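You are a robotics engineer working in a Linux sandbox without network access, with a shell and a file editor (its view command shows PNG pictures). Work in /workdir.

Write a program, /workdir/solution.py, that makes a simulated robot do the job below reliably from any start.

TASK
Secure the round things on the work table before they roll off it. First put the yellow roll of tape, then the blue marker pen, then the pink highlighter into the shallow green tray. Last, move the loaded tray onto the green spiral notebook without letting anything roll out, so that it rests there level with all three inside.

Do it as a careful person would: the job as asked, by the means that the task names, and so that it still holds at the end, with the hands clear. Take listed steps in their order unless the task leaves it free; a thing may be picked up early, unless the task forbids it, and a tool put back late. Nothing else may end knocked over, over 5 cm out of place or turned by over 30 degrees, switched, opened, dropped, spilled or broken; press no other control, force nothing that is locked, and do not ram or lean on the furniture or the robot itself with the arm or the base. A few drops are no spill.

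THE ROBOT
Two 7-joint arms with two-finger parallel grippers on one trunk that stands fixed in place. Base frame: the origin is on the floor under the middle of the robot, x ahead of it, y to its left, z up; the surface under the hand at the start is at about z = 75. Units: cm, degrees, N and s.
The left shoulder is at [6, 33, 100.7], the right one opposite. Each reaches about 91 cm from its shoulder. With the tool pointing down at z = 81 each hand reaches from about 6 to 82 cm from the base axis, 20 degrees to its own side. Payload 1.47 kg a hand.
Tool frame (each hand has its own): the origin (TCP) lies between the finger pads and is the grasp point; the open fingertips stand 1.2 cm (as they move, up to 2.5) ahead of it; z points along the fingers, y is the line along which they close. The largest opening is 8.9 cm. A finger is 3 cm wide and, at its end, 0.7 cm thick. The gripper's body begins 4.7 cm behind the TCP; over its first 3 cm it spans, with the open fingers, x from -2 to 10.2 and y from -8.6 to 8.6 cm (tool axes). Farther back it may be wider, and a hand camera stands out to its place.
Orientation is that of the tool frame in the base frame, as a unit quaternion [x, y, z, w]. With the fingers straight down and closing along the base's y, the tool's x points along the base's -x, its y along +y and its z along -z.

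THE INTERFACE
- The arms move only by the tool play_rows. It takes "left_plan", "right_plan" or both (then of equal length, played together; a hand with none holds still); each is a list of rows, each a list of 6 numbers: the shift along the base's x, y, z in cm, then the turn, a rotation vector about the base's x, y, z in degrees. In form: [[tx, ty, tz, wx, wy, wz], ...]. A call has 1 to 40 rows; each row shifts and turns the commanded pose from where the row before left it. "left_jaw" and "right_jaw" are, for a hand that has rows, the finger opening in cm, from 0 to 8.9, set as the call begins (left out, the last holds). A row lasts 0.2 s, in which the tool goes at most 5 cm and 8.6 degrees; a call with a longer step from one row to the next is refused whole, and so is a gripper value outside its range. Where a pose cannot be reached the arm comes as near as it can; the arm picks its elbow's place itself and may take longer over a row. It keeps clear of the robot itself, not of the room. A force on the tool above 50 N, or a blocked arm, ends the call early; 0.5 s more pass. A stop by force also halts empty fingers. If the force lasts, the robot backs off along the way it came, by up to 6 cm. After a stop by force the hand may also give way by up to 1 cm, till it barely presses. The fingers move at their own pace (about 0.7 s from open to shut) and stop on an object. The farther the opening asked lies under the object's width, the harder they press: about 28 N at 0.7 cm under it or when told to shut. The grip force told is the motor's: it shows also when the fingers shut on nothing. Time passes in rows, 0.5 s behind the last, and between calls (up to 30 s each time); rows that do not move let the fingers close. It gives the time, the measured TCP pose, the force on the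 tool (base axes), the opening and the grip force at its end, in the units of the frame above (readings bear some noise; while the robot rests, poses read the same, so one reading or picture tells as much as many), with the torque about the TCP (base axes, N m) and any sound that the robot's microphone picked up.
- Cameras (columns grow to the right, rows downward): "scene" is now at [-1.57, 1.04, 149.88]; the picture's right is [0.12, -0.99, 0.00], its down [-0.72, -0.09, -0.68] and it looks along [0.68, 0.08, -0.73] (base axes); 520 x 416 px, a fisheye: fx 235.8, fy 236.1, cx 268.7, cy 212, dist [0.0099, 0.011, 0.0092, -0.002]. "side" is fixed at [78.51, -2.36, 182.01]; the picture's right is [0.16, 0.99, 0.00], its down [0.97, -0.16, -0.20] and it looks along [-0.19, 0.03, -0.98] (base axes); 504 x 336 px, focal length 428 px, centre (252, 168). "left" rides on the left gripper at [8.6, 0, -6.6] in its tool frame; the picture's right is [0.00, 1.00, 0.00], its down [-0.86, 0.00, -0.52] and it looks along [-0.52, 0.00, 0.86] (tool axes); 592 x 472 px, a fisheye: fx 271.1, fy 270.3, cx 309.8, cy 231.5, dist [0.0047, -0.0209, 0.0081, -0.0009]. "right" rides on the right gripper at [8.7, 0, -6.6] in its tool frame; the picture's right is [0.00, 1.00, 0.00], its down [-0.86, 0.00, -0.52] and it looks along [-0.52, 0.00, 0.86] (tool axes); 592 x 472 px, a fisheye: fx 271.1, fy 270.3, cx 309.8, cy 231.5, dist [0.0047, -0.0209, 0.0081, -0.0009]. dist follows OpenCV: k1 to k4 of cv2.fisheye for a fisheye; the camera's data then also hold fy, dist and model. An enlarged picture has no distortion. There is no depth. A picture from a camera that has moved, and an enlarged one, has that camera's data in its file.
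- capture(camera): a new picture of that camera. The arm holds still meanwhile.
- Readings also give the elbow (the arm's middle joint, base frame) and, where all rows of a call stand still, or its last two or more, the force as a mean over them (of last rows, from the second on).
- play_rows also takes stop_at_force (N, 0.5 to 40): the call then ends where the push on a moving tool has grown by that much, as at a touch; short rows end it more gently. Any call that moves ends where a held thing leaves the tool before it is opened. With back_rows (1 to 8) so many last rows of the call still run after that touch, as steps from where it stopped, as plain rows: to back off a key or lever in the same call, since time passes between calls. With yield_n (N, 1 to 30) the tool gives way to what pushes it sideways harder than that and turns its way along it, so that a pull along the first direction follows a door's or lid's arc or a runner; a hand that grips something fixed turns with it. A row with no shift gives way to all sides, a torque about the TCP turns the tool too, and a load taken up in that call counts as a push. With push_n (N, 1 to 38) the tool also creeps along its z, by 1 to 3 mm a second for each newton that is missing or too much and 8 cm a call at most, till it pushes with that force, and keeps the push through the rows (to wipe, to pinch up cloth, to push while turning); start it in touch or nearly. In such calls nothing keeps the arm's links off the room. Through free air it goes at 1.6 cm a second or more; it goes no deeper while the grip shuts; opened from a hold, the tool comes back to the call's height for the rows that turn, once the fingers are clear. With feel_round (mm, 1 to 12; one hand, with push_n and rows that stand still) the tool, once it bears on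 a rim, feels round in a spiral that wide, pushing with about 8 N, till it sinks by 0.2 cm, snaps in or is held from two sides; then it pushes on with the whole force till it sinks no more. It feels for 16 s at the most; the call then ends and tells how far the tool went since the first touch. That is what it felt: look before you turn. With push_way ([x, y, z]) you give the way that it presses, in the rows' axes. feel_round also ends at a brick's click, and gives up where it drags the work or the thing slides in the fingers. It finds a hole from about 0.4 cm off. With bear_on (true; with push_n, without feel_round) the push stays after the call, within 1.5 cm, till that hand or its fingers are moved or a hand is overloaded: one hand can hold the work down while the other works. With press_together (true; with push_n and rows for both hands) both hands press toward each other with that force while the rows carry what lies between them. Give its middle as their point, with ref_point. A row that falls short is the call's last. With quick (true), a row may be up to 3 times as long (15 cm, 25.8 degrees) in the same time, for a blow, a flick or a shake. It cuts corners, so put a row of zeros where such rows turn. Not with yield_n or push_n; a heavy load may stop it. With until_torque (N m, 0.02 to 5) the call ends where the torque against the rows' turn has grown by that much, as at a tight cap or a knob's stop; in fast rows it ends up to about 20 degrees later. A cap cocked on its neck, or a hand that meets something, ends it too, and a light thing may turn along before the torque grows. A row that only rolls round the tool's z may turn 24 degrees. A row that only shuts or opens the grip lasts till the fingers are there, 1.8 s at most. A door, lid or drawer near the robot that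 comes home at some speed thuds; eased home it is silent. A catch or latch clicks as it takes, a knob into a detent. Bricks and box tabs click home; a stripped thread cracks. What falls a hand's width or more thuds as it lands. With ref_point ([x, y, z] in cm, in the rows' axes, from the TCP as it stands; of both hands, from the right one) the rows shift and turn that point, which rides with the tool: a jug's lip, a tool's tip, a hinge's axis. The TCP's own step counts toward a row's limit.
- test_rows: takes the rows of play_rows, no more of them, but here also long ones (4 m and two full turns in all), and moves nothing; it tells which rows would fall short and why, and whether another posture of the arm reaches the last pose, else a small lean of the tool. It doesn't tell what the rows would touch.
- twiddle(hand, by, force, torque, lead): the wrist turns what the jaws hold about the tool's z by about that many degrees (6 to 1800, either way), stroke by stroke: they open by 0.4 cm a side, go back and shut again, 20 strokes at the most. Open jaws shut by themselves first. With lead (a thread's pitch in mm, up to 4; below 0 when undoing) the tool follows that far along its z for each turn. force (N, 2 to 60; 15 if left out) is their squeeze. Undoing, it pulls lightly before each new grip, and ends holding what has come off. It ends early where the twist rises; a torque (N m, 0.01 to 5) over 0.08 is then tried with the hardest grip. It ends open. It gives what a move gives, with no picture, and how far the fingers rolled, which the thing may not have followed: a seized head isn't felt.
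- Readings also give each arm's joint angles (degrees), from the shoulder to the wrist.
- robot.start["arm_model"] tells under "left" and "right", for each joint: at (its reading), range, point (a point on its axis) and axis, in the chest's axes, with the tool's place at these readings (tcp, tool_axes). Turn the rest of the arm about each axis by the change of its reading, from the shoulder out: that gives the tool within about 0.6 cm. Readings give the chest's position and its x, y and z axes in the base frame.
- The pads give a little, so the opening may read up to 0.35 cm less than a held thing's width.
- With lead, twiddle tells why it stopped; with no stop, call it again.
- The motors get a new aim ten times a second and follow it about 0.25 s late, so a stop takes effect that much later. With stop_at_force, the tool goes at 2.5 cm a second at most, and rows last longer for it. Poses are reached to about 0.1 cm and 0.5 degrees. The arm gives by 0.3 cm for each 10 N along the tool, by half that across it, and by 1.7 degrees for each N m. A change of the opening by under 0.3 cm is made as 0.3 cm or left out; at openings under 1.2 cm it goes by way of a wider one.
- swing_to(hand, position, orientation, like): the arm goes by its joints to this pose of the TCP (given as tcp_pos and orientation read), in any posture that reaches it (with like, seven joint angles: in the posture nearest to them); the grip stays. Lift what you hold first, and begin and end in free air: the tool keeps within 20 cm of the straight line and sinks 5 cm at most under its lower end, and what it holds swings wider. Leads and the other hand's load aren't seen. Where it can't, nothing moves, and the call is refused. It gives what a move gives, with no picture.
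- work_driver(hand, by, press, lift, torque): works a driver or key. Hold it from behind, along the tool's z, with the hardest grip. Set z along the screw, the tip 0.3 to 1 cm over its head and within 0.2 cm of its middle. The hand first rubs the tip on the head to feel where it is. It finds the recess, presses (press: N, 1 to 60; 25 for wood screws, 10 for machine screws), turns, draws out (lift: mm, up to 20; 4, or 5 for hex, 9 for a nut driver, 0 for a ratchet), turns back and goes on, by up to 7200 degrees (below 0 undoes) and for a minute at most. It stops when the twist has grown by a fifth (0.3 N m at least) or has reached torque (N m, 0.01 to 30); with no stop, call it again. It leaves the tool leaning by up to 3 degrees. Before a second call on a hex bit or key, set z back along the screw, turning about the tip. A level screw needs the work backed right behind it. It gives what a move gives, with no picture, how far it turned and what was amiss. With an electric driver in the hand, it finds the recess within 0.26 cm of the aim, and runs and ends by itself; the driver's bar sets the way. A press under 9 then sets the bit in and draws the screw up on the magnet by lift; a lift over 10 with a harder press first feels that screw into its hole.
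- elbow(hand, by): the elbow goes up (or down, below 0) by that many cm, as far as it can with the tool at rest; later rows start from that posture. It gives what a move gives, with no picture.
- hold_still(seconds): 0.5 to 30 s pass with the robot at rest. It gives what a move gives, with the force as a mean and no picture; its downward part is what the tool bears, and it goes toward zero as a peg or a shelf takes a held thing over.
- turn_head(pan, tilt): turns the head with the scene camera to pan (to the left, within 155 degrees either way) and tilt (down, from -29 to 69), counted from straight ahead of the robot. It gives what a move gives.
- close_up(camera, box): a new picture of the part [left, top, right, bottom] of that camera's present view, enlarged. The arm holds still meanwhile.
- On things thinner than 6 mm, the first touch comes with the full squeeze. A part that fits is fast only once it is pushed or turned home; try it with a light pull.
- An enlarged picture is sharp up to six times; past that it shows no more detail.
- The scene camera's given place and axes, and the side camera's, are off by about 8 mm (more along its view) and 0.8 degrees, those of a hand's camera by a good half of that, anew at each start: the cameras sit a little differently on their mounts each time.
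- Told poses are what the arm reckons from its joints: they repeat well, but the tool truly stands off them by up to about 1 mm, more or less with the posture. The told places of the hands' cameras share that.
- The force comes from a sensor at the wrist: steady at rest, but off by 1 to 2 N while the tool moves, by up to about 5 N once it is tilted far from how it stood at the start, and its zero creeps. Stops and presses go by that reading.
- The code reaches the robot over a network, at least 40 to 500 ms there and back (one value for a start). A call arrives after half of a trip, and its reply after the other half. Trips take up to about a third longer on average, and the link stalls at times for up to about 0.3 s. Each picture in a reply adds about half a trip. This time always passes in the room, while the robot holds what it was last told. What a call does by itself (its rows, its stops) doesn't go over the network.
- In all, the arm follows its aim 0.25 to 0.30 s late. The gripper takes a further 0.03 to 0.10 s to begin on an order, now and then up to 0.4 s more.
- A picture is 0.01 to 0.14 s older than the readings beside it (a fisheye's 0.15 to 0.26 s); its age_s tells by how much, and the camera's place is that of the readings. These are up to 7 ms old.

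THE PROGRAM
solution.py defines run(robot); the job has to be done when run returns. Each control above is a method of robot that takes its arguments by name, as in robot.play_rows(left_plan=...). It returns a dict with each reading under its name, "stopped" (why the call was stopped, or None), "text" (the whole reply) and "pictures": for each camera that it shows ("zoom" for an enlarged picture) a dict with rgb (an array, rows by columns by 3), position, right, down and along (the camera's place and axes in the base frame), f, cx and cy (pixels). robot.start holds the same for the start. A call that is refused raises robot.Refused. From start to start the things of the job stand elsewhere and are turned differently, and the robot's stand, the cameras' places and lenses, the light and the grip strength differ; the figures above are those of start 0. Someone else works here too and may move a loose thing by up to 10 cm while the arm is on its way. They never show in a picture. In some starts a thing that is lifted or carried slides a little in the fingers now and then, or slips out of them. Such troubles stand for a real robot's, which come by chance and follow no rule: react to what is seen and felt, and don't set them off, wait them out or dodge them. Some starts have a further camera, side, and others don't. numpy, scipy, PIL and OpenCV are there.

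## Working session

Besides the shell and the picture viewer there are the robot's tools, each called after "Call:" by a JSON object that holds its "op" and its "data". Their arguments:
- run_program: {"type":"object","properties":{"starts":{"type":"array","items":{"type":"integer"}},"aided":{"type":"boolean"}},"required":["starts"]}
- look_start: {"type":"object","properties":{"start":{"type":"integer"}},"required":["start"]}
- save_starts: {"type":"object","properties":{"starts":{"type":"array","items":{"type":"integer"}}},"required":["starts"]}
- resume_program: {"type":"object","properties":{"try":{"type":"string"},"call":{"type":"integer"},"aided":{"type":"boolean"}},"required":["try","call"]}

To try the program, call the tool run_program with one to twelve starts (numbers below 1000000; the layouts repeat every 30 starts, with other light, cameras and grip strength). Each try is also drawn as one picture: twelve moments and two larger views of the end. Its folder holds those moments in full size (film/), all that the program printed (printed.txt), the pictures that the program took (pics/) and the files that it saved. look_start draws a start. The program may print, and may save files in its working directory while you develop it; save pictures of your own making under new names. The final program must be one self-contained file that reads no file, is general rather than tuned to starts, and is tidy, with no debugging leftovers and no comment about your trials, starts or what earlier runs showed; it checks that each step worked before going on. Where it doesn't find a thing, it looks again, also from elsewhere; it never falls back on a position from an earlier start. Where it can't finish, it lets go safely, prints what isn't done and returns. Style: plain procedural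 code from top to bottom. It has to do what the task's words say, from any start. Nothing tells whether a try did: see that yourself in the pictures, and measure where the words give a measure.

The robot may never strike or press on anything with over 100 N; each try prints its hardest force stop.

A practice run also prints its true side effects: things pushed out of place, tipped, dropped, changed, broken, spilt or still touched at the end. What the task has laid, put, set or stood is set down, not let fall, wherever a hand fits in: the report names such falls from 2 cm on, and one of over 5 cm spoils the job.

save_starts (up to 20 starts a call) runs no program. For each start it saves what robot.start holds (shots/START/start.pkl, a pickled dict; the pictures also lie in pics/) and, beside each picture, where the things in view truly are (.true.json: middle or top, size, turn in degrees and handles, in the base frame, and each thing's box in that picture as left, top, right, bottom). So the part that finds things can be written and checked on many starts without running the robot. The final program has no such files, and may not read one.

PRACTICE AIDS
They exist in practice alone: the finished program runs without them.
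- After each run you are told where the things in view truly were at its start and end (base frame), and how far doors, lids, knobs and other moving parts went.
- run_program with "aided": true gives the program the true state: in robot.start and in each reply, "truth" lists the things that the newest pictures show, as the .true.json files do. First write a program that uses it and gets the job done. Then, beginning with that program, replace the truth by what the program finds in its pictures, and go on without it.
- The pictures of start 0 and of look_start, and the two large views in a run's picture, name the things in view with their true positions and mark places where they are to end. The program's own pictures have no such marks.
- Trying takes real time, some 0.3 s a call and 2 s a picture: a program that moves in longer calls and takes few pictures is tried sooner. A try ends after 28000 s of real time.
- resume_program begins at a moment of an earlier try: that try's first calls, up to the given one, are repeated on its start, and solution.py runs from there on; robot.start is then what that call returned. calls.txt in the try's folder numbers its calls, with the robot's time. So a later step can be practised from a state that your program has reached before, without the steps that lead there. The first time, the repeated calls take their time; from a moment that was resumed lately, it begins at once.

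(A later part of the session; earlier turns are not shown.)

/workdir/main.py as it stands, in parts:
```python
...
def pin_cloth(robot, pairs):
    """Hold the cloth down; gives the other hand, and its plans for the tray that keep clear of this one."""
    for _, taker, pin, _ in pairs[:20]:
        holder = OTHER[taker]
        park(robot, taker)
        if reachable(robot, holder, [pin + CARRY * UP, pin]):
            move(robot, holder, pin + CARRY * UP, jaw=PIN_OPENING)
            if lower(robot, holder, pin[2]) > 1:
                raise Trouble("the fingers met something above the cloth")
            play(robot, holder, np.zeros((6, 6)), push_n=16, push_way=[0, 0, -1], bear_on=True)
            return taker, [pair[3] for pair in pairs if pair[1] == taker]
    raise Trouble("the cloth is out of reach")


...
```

Call:
{"op": "resume_program", "data": {"try": "029_start76", "call": 150, "aided": true}}

```text
start 76: the program ran to its end; ended at 334 s after 5 calls; force stops 0; side effects: tray is still touched; screen cloth is still touched; picture: runs/031_start76/film.png
truly, at the start (base frame, cm): insulating tape middle [38.8, 10.6, 75.9], turned 20.0 degrees; small tray top [63.7, -1.5, 75.5], turned -117.0 degrees; marker pen middle [53.2, 36.0, 75.9], turned 50.0 degrees; highlighter middle [46.2, -13.9, 75.8], turned 101.0 degrees; small tray middle [63.7, -1.5, 76.3], turned -117.0 degrees; notebook middle [64.7, -24.6, 75.6], turned -99.0 degrees; screen cloth middle [71.7, 1.2, 75.1], its own corners [[77.1, 10.7, 75.1], [63.6, 6.8, 75.0], [66.5, -7.4, 75.0], [80.4, -3.4, 75.1]], 100% lying open; blue phone middle [70.0, 25.0, 75.4], turned 4.0 degrees; gadget drawer middle [53.7, -0.5, 62.3], slid to 0.0 (shut 0.0, open 32.8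)
truly, at the end (base frame, cm): insulating tape middle [50.7, 11.1, 79.3], turned -40.0 degrees; small tray top [47.2, 8.0, 78.5], turned -117.0 degrees; marker pen middle [52.3, 5.4, 79.4], turned 63.0 degrees; highlighter middle [45.3, 4.6, 79.3], turned -157.0 degrees; small tray middle [47.2, 8.0, 79.3], turned -117.0 degrees; notebook middle [64.7, -24.6, 75.6], turned -99.0 degrees; screen cloth middle [72.5, 0.2, 75.4], its own corners [[74.3, 10.5, 75.1], [63.5, 1.9, 75.5], [70.4, -9.0, 75.1], [80.2, -1.8, 75.1]], 88% lying open; lamp button middle [92.1, 6.0, 77.3], slid to -0.0 (shut 0.0, open 0.2); empty cable box middle [82.8, 14.8, 76.3], turned -176.0 degrees; cordless reading lamp middle [95.0, 3.0, 87.5], turned -95.0 degrees; wooden phone stand middle [97.5, -13.1, 80.9], turned -100.0 degrees; gadget drawer middle [53.7, -0.5, 62.3], slid to 0.0 (shut 0.0, open 32.8); lamp head middle [90.5, 3.4, 100.7], turned to -0.4 degrees (shut -20.0, open 50.0); blue phone middle [70.0, 25.0, 75.4], turned 4.0 degrees; table charging cable middle [92.9, 34.8, 75.2]; table phone plug middle [72.5, 38.5, 75.3], turned -87.0 degrees
truly, parts that move: gadget drawer slides from 0 (shut) to 328 (open) mm: 0 at the start, 0 to 0 on the way, 0 at the end; lamp button slides from 0 (shut) to 2 (open) mm: -0 at the start, -0 to -0 on the way, -0 at the end; lamp head turns from -20 (shut) to 50 (open) degrees: -0.4 at the start, -0.4 to -0.4 on the way, -0.4 at the end
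up [57.5  2.1 81.2] [ 2.3 -3.  -4.8] [76.9 -1.9 77.6] [-2.1  1.7 27. ] 0.52 None [[78.3, 7.5, 75.1], [65.2, 5.6, 77.7], [68.9, -7.5, 75.1], [80.1, -1.2, 75.4]]
end [41.1 11.1 81.5] [ 0.3  0.2 -1.3] [76.8 -1.7 77.5] [-2.8  2.2 27.7] 0.41 None [[74.3, 10.5, 75.1], [63.5, 1.9, 75.5], [70.4, -9.0, 75.1], [80.2, -1.8, 75.1]]
```

```bash
cd /workdir && sed -i 's/push_n=16, push_way/push_n=28, push_way/' main.py && grep -n "push_n" main.py && cp main.py solution.py && python3 -c "import solution" && awk 'length>120' solution.py | wc -l && md5sum solution.py
```

```text
1059:            play(robot, holder, np.zeros((6, 6)), push_n=28, push_way=[0, 0, -1], bear_on=True)
0
962b3e1db58c7597abf25d56510782bc  solution.py
```

Call:
{"op": "run_program", "data": {"starts": [150,151,152,153,154,155,156,157,158,159]}}

```text
start 150: the program ran to its end; ended at 309 s after 138 calls; force stops 0; side effects: none; picture: runs/032_start150/film.png
truly, at the start (base frame, cm): insulating tape middle [58.9, 20.7, 75.9], turned -136.0 degrees; small tray top [66.0, -8.2, 75.5], turned -155.0 degrees; marker pen middle [64.7, 36.1, 75.9], turned -4.0 degrees; highlighter middle [58.9, -28.0, 75.8], turned 27.0 degrees; small tray middle [66.0, -8.2, 76.3], turned -155.0 degrees; notebook middle [76.3, -36.3, 75.6], turned 15.0 degrees; blue phone middle [75.0, 15.0, 75.4], turned 4.0 degrees
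truly, at the end (base frame, cm): insulating tape middle [72.5, -34.0, 77.6], turned -144.0 degrees; small tray top [76.6, -36.1, 76.7], turned -75.0 degrees; marker pen middle [81.3, -34.5, 77.6], turned 112.0 degrees; highlighter middle [76.4, -32.4, 77.5], turned 132.0 degrees; small tray middle [76.6, -36.1, 77.5], turned -75.0 degrees; notebook middle [76.3, -36.3, 75.6], turned 15.0 degrees; power bank middle [76.8, 50.3, 76.5], turned -100.0 degrees; white charger middle [78.0, 37.8, 76.3], turned -95.0 degrees
truly, parts that move: lamp head turns from -20 (shut) to 50 (open) degrees: -0.4 at the start, -0.4 to -0.4 on the way, -0.4 at the end; gadget drawer slides from 0 (shut) to 328 (open) mm: 0 at the start, 0 to 0 on the way, 0 at the end; lamp button slides from 0 (shut) to 2 (open) mm: -0 at the start, -0 to -0 on the way, -0 at the end; blue phone power key slides from 0 (shut) to 1 (open) mm: -0 at the start, -0 to -0 on the way, -0 at the end; power bank button slides from 0 (shut) to 1 (open) mm: -0 at the start, -0 to -0 on the way, -0 at the end; stationery drawer slides from 0 (shut) to 328 (open) mm: 0 at the start, 0 to 0 on the way, 0 at the end; fan rotor turns from 0 (shut) to 360 (open) degrees: 0 at the start, 0 to 0 on the way, 0 at the end
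Done: the tray rests on the notebook with the tape, the marker and the highlighter in it.

start 151: the program ran to its end; ended at 263 s after 137 calls; force stops 0; side effects: none; picture: runs/032_start151/film.png
truly, at the start (base frame, cm): insulating tape middle [45.2, 14.6, 75.9], turned -169.0 degrees; small tray top [62.0, 7.0, 75.5], turned -90.0 degrees; marker pen middle [52.1, 46.6, 75.9], turned -1.0 degrees; highlighter middle [61.3, -6.6, 75.8], turned 13.0 degrees; small tray middle [62.0, 7.0, 76.3], turned -90.0 degrees; notebook middle [54.2, -24.4, 75.6], turned -137.0 degrees; blue phone middle [75.0, 25.0, 75.4], turned 4.0 degrees
truly, at the end (base frame, cm): insulating tape middle [59.3, -26.3, 77.6], turned 86.0 degrees; small tray top [54.2, -24.8, 76.7], turned 134.0 degrees; marker pen middle [52.7, -26.4, 77.5], turned 125.0 degrees; highlighter middle [53.4, -21.1, 77.5], turned -75.0 degrees; small tray middle [54.2, -24.8, 77.5], turned 134.0 degrees; notebook middle [54.2, -24.4, 75.6], turned -137.0 degrees; white charger middle [78.0, 47.8, 76.3], turned -95.0 degrees; table phone plug middle [77.5, 38.6, 75.3], turned -87.0 degrees
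truly, parts that move: gadget drawer slides from 0 (shut) to 328 (open) mm: 0 at the start, 0 to 0 on the way, 0 at the end; lamp head turns from -20 (shut) to 50 (open) degrees: -0.4 at the start, -0.4 to -0.4 on the way, -0.4 at the end; lamp button slides from 0 (shut) to 2 (open) mm: -0 at the start, -0 to -0 on the way, -0 at the end; blue phone power key slides from 0 (shut) to 1 (open) mm: -0 at the start, -0 to -0 on the way, -0 at the end; power bank button slides from 0 (shut) to 1 (open) mm: -0 at the start, -0 to -0 on the way, -0 at the end; stationery drawer slides from 0 (shut) to 328 (open) mm: 0 at the start, 0 to 0 on the way, 0 at the end
Done: the tray rests on the notebook with the tape, the marker and the highlighter in it.

start 152: the program ran to its end; ended at 290 s after 136 calls; force stops 0; side effects: none; picture: runs/032_start152/film.png
truly, at the start (base frame, cm): insulating tape middle [48.6, 39.9, 75.9], turned 61.0 degrees; small tray top [64.7, 4.0, 75.5], turned -166.0 degrees; marker pen middle [68.4, 42.0, 75.9], turned 99.0 degrees; highlighter middle [43.8, 12.9, 75.8], turned 122.0 degrees; small tray middle [64.7, 4.0, 76.3], turned -166.0 degrees; notebook middle [51.3, -17.9, 75.6], turned 94.0 degrees; screen cloth middle [76.7, 1.2, 75.1], its own corners [[82.2, 10.7, 75.1], [68.6, 6.7, 75.0], [71.5, -7.4, 75.1], [85.4, -3.5, 75.1]], 100% lying open; gadget drawer middle [58.7, -0.5, 62.3], slid to 0.0 (shut 0.0, open 32.8); table phone plug middle [77.5, 38.5, 75.3], turned -87.0 degrees; white charger middle [78.0, 47.8, 76.3], turned -95.0 degrees
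truly, at the end (base frame, cm): insulating tape middle [45.5, -16.4, 77.6], turned 51.0 degrees; small tray top [51.3, -17.7, 76.7], turned -175.0 degrees; marker pen middle [51.6, -20.5, 77.6], turned -165.0 degrees; highlighter middle [54.6, -15.0, 77.5], turned -145.0 degrees; small tray middle [51.3, -17.7, 77.5], turned -175.0 degrees; notebook middle [51.3, -17.9, 75.6], turned 94.0 degrees; power bank button middle [74.1, 60.8, 78.0], slid to -0.0 (shut 0.0, open 0.1); white charger middle [78.0, 47.8, 76.3], turned -95.0 degrees; table phone plug middle [77.5, 38.5, 75.3], turned -87.0 degrees
truly, parts that move: gadget drawer slides from 0 (shut) to 328 (open) mm: 0 at the start, 0 to 0 on the way, 0 at the end; lamp head turns from -20 (shut) to 50 (open) degrees: -0.4 at the start, -0.4 to -0.4 on the way, -0.4 at the end; lamp button slides from 0 (shut) to 2 (open) mm: -0 at the start, -0 to -0 on the way, -0 at the end; power bank button slides from 0 (shut) to 1 (open) mm: -0 at the start, -0 to -0 on the way, -0 at the end; stationery drawer slides from 0 (shut) to 328 (open) mm: 0 at the start, 0 to 0 on the way, 0 at the end; blue phone power key slides from 0 (shut) to 1 (open) mm: -0 at the start, -0 to -0 on the way, -0 at the end; fan rotor turns from 0 (shut) to 360 (open) degrees: 0 at the start, 0 to 0 on the way, 0 at the end; fan button slides from 0 (shut) to 2 (open) mm: -0 at the start, -0 to -0 on the way, -0 at the end
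Done: the tray rests on the notebook with the tape, the marker and the highlighter in it.

start 153: the program ran to its end; ended at 186 s after 103 calls; force stops 0; side effects: none; picture: runs/032_start153/film.png
truly, at the start (base frame, cm): insulating tape middle [39.8, 17.8, 75.9], turned -39.0 degrees; small tray top [52.5, 0.0, 75.4], turned 156.0 degrees; marker pen middle [51.4, 40.2, 75.9], turned 122.0 degrees; highlighter middle [40.7, -22.4, 75.8], turned -103.0 degrees; small tray middle [52.5, 0.0, 76.2], turned 156.0 degrees; notebook middle [65.5, -37.6, 75.6], turned 59.0 degrees; screen cloth middle [71.7, -8.8, 75.1], its own corners [[77.2, 0.7, 75.1], [63.2, -3.3, 75.1], [66.5, -17.4, 75.1], [80.4, -13.5, 75.1]], 100% lying open; gadget drawer middle [53.7, -10.5, 62.3], slid to 0.0 (shut 0.0, open 32.8); blue phone middle [70.0, 15.0, 75.4], turned 4.0 degrees; table phone plug middle [72.5, 28.5, 75.3], turned -87.0 degrees
truly, at the end (base frame, cm): insulating tape middle [62.0, -33.0, 77.6], turned -53.0 degrees; small tray top [65.9, -37.3, 76.7], turned 150.0 degrees; marker pen middle [64.4, -40.1, 77.6], turned 160.0 degrees; highlighter middle [69.3, -37.3, 77.5], turned 0.0 degrees; small tray middle [65.9, -37.3, 77.5], turned 150.0 degrees; notebook middle [65.5, -37.6, 75.6], turned 59.0 degrees; power bank middle [71.8, 50.3, 76.5], turned -100.0 degrees; white charger middle [73.0, 37.8, 76.3], turned -95.0 degrees; table wide usb plug middle [77.5, 37.4, 76.4], turned -95.0 degrees; table phone plug middle [72.5, 28.5, 75.3], turned -87.0 degrees
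truly, parts that move: gadget drawer slides from 0 (shut) to 328 (open) mm: 0 at the start, 0 to 0 on the way, 0 at the end; lamp head turns from -20 (shut) to 50 (open) degrees: -0.4 at the start, -0.4 to -0.4 on the way, -0.4 at the end; blue phone power key slides from 0 (shut) to 1 (open) mm: -0 at the start, -0 to -0 on the way, -0 at the end; power bank button slides from 0 (shut) to 1 (open) mm: -0 at the start, -0 to -0 on the way, -0 at the end; stationery drawer slides from 0 (shut) to 328 (open) mm: 0 at the start, 0 to 0 on the way, 0 at the end; lamp button slides from 0 (shut) to 2 (open) mm: -0 at the start, -0 to -0 on the way, -0 at the end
Done: the tray rests on the notebook with the tape, the marker and the highlighter in it.

start 154: the program ran to its end; ended at 184 s after 102 calls; force stops 0; side effects: none; picture: runs/032_start154/film.png
truly, at the start (base frame, cm): insulating tape middle [59.4, 19.2, 75.9], turned -116.0 degrees; small tray top [59.5, 3.1, 75.4], turned 17.0 degrees; marker pen middle [57.7, 30.7, 75.9], turned 161.0 degrees; highlighter middle [65.7, -13.4, 75.8], turned -1.0 degrees; small tray middle [59.5, 3.1, 76.2], turned 17.0 degrees; notebook middle [55.8, -31.9, 75.6], turned 51.0 degrees
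truly, at the end (base frame, cm): insulating tape middle [54.6, -26.4, 77.6], turned 116.0 degrees; small tray top [56.1, -31.9, 76.7], turned -39.0 degrees; marker pen middle [54.0, -34.4, 77.6], turned 152.0 degrees; highlighter middle [59.0, -32.4, 77.5], turned -8.0 degrees; small tray middle [56.1, -31.9, 77.5], turned -39.0 degrees; notebook middle [55.8, -31.9, 75.6], turned 51.0 degrees
truly, parts that move: gadget drawer slides from 0 (shut) to 328 (open) mm: 0 at the start, 0 to 0 on the way, 0 at the end; power bank button slides from 0 (shut) to 1 (open) mm: -0 at the start, -0 to -0 on the way, -0 at the end; blue phone power key slides from 0 (shut) to 1 (open) mm: -0 at the start, -0 to -0 on the way, -0 at the end; stationery drawer slides from 0 (shut) to 328 (open) mm: 0 at the start, 0 to 0 on the way, 0 at the end; lamp button slides from 0 (shut) to 2 (open) mm: -0 at the start, -0 to -0 on the way, -0 at the end; lamp head turns from -20 (shut) to 50 (open) degrees: -0.4 at the start, -0.4 to -0.4 on the way, -0.4 at the end
Done: the tray rests on the notebook with the tape, the marker and the highlighter in it.

start 155: the program ran to its end; ended at 427 s after 209 calls; force stops 0; side effects: none; picture: runs/032_start155/film.png
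truly, at the start (base frame, cm): insulating tape middle [71.1, 21.1, 75.9], turned 77.0 degrees; small tray top [70.7, -11.5, 75.5], turned 162.0 degrees; marker pen middle [52.3, 5.3, 75.9], turned 146.0 degrees; highlighter middle [55.3, -30.7, 75.8], turned 9.0 degrees; small tray middle [70.7, -11.5, 76.3], turned 162.0 degrees; notebook middle [88.4, -37.5, 75.6], turned -151.0 degrees; blue phone middle [80.0, 15.0, 75.4], turned 4.0 degrees; table phone plug middle [82.5, 28.5, 75.3], turned -87.0 degrees; white charger middle [83.0, 37.8, 76.3], turned -95.0 degrees; table wide usb plug middle [87.5, 37.4, 76.4], turned -95.0 degrees; power bank middle [81.8, 50.3, 76.5], turned -100.0 degrees; empty cable box middle [92.8, 4.8, 76.3], turned -176.0 degrees; screen cloth middle [81.7, -8.8, 75.1], its own corners [[87.2, 0.6, 75.1], [73.2, -3.3, 75.2], [76.5, -17.4, 75.0], [90.4, -13.5, 75.1]], 100% lying open
truly, at the end (base frame, cm): insulating tape middle [87.3, -31.7, 77.6], turned 12.0 degrees; small tray top [88.2, -37.6, 76.7], turned 120.0 degrees; marker pen middle [86.0, -38.5, 77.5], turned 129.0 degrees; highlighter middle [92.3, -39.0, 77.5], turned -30.0 degrees; small tray middle [88.2, -37.6, 77.5], turned 120.0 degrees; notebook middle [88.4, -37.5, 75.6], turned -151.0 degrees
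truly, parts that move: gadget drawer slides from 0 (shut) to 328 (open) mm: 0 at the start, 0 to 0 on the way, 0 at the end; lamp head turns from -20 (shut) to 50 (open) degrees: -0.4 at the start, -0.4 to -0.4 on the way, -0.4 at the end; lamp button slides from 0 (shut) to 2 (open) mm: -0 at the start, -0 to -0 on the way, -0 at the end; power bank button slides from 0 (shut) to 1 (open) mm: -0 at the start, -0 to -0 on the way, -0 at the end; stationery drawer slides from 0 (shut) to 328 (open) mm: 0 at the start, 0 to 0 on the way, 0 at the end; blue phone power key slides from 0 (shut) to 1 (open) mm: -0 at the start, -0 to -0 on the way, -0 at the end
Looking again: the tray slipped out of the fingers.
Looking again: the tray slipped out of the fingers.
Done: the tray rests on the notebook with the tape, the marker and the highlighter in it.

start 156: the program ran to its end; ended at 293 s after 159 calls; force stops 0; side effects: none; picture: runs/032_start156/film.png
truly, at the start (base frame, cm): insulating tape middle [55.9, 27.6, 75.9], turned 147.0 degrees; small tray top [64.2, 2.3, 75.5], turned 170.0 degrees; marker pen middle [71.9, 23.9, 75.9], turned 91.0 degrees; highlighter middle [66.6, -18.7, 75.8], turned 23.0 degrees; small tray middle [64.2, 2.3, 76.3], turned 170.0 degrees; notebook middle [64.4, -39.3, 75.6], turned -117.0 degrees; screen cloth middle [81.7, -8.8, 75.1], its own corners [[87.2, 0.6, 75.1], [73.2, -3.3, 75.0], [76.5, -17.4, 75.1], [90.4, -13.5, 75.1]], 100% lying open; gadget drawer middle [63.7, -10.5, 62.3], slid to 0.0 (shut 0.0, open 32.8)
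truly, at the end (base frame, cm): insulating tape middle [60.0, -35.8, 77.6], turned 141.0 degrees; small tray top [64.4, -39.9, 76.7], turned 153.0 degrees; marker pen middle [62.8, -42.7, 77.6], turned 163.0 degrees; highlighter middle [68.1, -39.3, 77.5], turned 3.0 degrees; small tray middle [64.4, -39.9, 77.5], turned 153.0 degrees; notebook middle [64.4, -39.3, 75.6], turned -117.0 degrees
truly, parts that move: gadget drawer slides from 0 (shut) to 328 (open) mm: 0 at the start, 0 to 0 on the way, 0 at the end; lamp head turns from -20 (shut) to 50 (open) degrees: -0.4 at the start, -0.4 to -0.4 on the way, -0.4 at the end; power bank button slides from 0 (shut) to 1 (open) mm: -0 at the start, -0 to -0 on the way, -0 at the end; stationery drawer slides from 0 (shut) to 328 (open) mm: 0 at the start, 0 to 0 on the way, 0 at the end; blue phone power key slides from 0 (shut) to 1 (open) mm: -0 at the start, -0 to -0 on the way, -0 at the end; lamp button slides from 0 (shut) to 2 (open) mm: -0 at the start, -0 to -0 on the way, -0 at the end
Looking again: the tape slipped out of the fingers.
Done: the tray rests on the notebook with the tape, the marker and the highlighter in it.

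start 157: the program ran to its end; ended at 211 s after 103 calls; force stops 0; side effects: none; picture: runs/032_start157/film.png
truly, at the start (base frame, cm): insulating tape middle [49.1, 21.3, 75.9], turned -153.0 degrees; small tray top [61.1, 0.8, 75.4], turned -132.0 degrees; marker pen middle [60.0, 31.8, 75.9], turned -156.0 degrees; highlighter middle [56.8, -20.2, 75.8], turned 91.0 degrees; small tray middle [61.1, 0.8, 76.2], turned -132.0 degrees; notebook middle [84.0, -26.9, 75.6], turned 114.0 degrees
truly, at the end (base frame, cm): insulating tape middle [78.9, -26.2, 77.6], turned 172.0 degrees; small tray top [83.9, -26.6, 76.7], turned -155.0 degrees; marker pen middle [85.7, -29.5, 77.6], turned -144.0 degrees; highlighter middle [86.3, -24.3, 77.5], turned 55.0 degrees; small tray middle [83.9, -26.6, 77.5], turned -155.0 degrees; notebook middle [84.0, -26.9, 75.6], turned 114.0 degrees
truly, parts that move: gadget drawer slides from 0 (shut) to 328 (open) mm: 0 at the start, 0 to 0 on the way, 0 at the end; blue phone power key slides from 0 (shut) to 1 (open) mm: -0 at the start, -0 to -0 on the way, -0 at the end; lamp head turns from -20 (shut) to 50 (open) degrees: -0.4 at the start, -0.4 to -0.4 on the way, -0.4 at the end; power bank button slides from 0 (shut) to 1 (open) mm: -0 at the start, -0 to -0 on the way, -0 at the end; stationery drawer slides from 0 (shut) to 328 (open) mm: 0 at the start, 0 to 0 on the way, 0 at the end; lamp button slides from 0 (shut) to 2 (open) mm: -0 at the start, -0 to -0 on the way, -0 at the end
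Done: the tray rests on the notebook with the tape, the marker and the highlighter in it.

start 158: the program ran to its end; ended at 271 s after 139 calls; force stops 0; side effects: none; picture: runs/032_start158/film.png
truly, at the start (base frame, cm): insulating tape middle [67.0, 19.6, 75.9], turned -85.0 degrees; small tray top [66.9, -2.3, 75.5], turned 16.0 degrees; marker pen middle [68.5, 32.2, 75.9], turned 1.0 degrees; highlighter middle [43.8, -15.0, 75.8], turned 45.0 degrees; small tray middle [66.9, -2.3, 76.3], turned 16.0 degrees; notebook middle [56.8, -34.8, 75.6], turned 15.0 degrees; gadget drawer middle [58.7, -5.5, 62.3], slid to 0.0 (shut 0.0, open 32.8); screen cloth middle [76.7, -3.8, 75.1], its own corners [[82.2, 5.7, 75.1], [68.6, 1.7, 75.0], [71.5, -12.4, 75.1], [85.4, -8.5, 75.1]], 100% lying open
truly, at the end (base frame, cm): insulating tape middle [58.4, -29.6, 77.6], turned 125.0 degrees; small tray top [57.2, -34.8, 76.7], turned -75.0 degrees; marker pen middle [51.8, -36.7, 77.5], turned -75.0 degrees; highlighter middle [58.9, -38.2, 77.5], turned -52.0 degrees; small tray middle [57.2, -34.8, 77.5], turned -75.0 degrees; notebook middle [56.8, -34.8, 75.6], turned 15.0 degrees; power bank middle [76.8, 55.3, 76.5], turned -100.0 degrees; white charger middle [78.0, 42.8, 76.3], turned -95.0 degrees
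truly, parts that move: gadget drawer slides from 0 (shut) to 328 (open) mm: 0 at the start, 0 to 0 on the way, 0 at the end; lamp head turns from -20 (shut) to 50 (open) degrees: -0.4 at the start, -0.4 to -0.4 on the way, -0.4 at the end; lamp button slides from 0 (shut) to 2 (open) mm: -0 at the start, -0 to -0 on the way, -0 at the end; power bank button slides from 0 (shut) to 1 (open) mm: -0 at the start, -0 to -0 on the way, -0 at the end; stationery drawer slides from 0 (shut) to 328 (open) mm: 0 at the start, 0 to 0 on the way, 0 at the end; blue phone power key slides from 0 (shut) to 1 (open) mm: -0 at the start, -0 to -0 on the way, -0 at the end
Done: the tray rests on the notebook with the tape, the marker and the highlighter in it.

start 159: the program ran to its end; ended at 279 s after 139 calls; force stops 0; side effects: none; picture: runs/032_start159/film.png
truly, at the start (base frame, cm): insulating tape middle [67.2, 22.5, 75.9], turned -41.0 degrees; small tray top [70.2, -7.4, 75.5], turned 167.0 degrees; marker pen middle [68.4, 38.2, 75.9], turned -97.0 degrees; highlighter middle [50.9, 8.0, 75.8], turned -84.0 degrees; small tray middle [70.2, -7.4, 76.3], turned 167.0 degrees; notebook middle [64.2, -36.9, 75.6], turned -85.0 degrees
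truly, at the end (base frame, cm): insulating tape middle [58.8, -36.1, 77.6], turned -21.0 degrees; small tray top [64.5, -37.2, 76.7], turned -174.0 degrees; marker pen middle [64.8, -40.3, 77.6], turned -164.0 degrees; highlighter middle [67.5, -34.6, 77.5], turned -144.0 degrees; small tray middle [64.5, -37.2, 77.5], turned -174.0 degrees; notebook middle [64.2, -36.9, 75.6], turned -85.0 degrees
truly, parts that move: gadget drawer slides from 0 (shut) to 328 (open) mm: 0 at the start, 0 to 0 on the way, 0 at the end; lamp head turns from -20 (shut) to 50 (open) degrees: -0.4 at the start, -0.4 to -0.4 on the way, -0.4 at the end; lamp button slides from 0 (shut) to 2 (open) mm: -0 at the start, -0 to -0 on the way, -0 at the end; blue phone power key slides from 0 (shut) to 1 (open) mm: -0 at the start, -0 to -0 on the way, -0 at the end; power bank button slides from 0 (shut) to 1 (open) mm: -0 at the start, -0 to -0 on the way, -0 at the end; stationery drawer slides from 0 (shut) to 328 (open) mm: 0 at the start, 0 to 0 on the way, 0 at the end
Done: the tray rests on the notebook with the tape, the marker and the highlighter in it.
```

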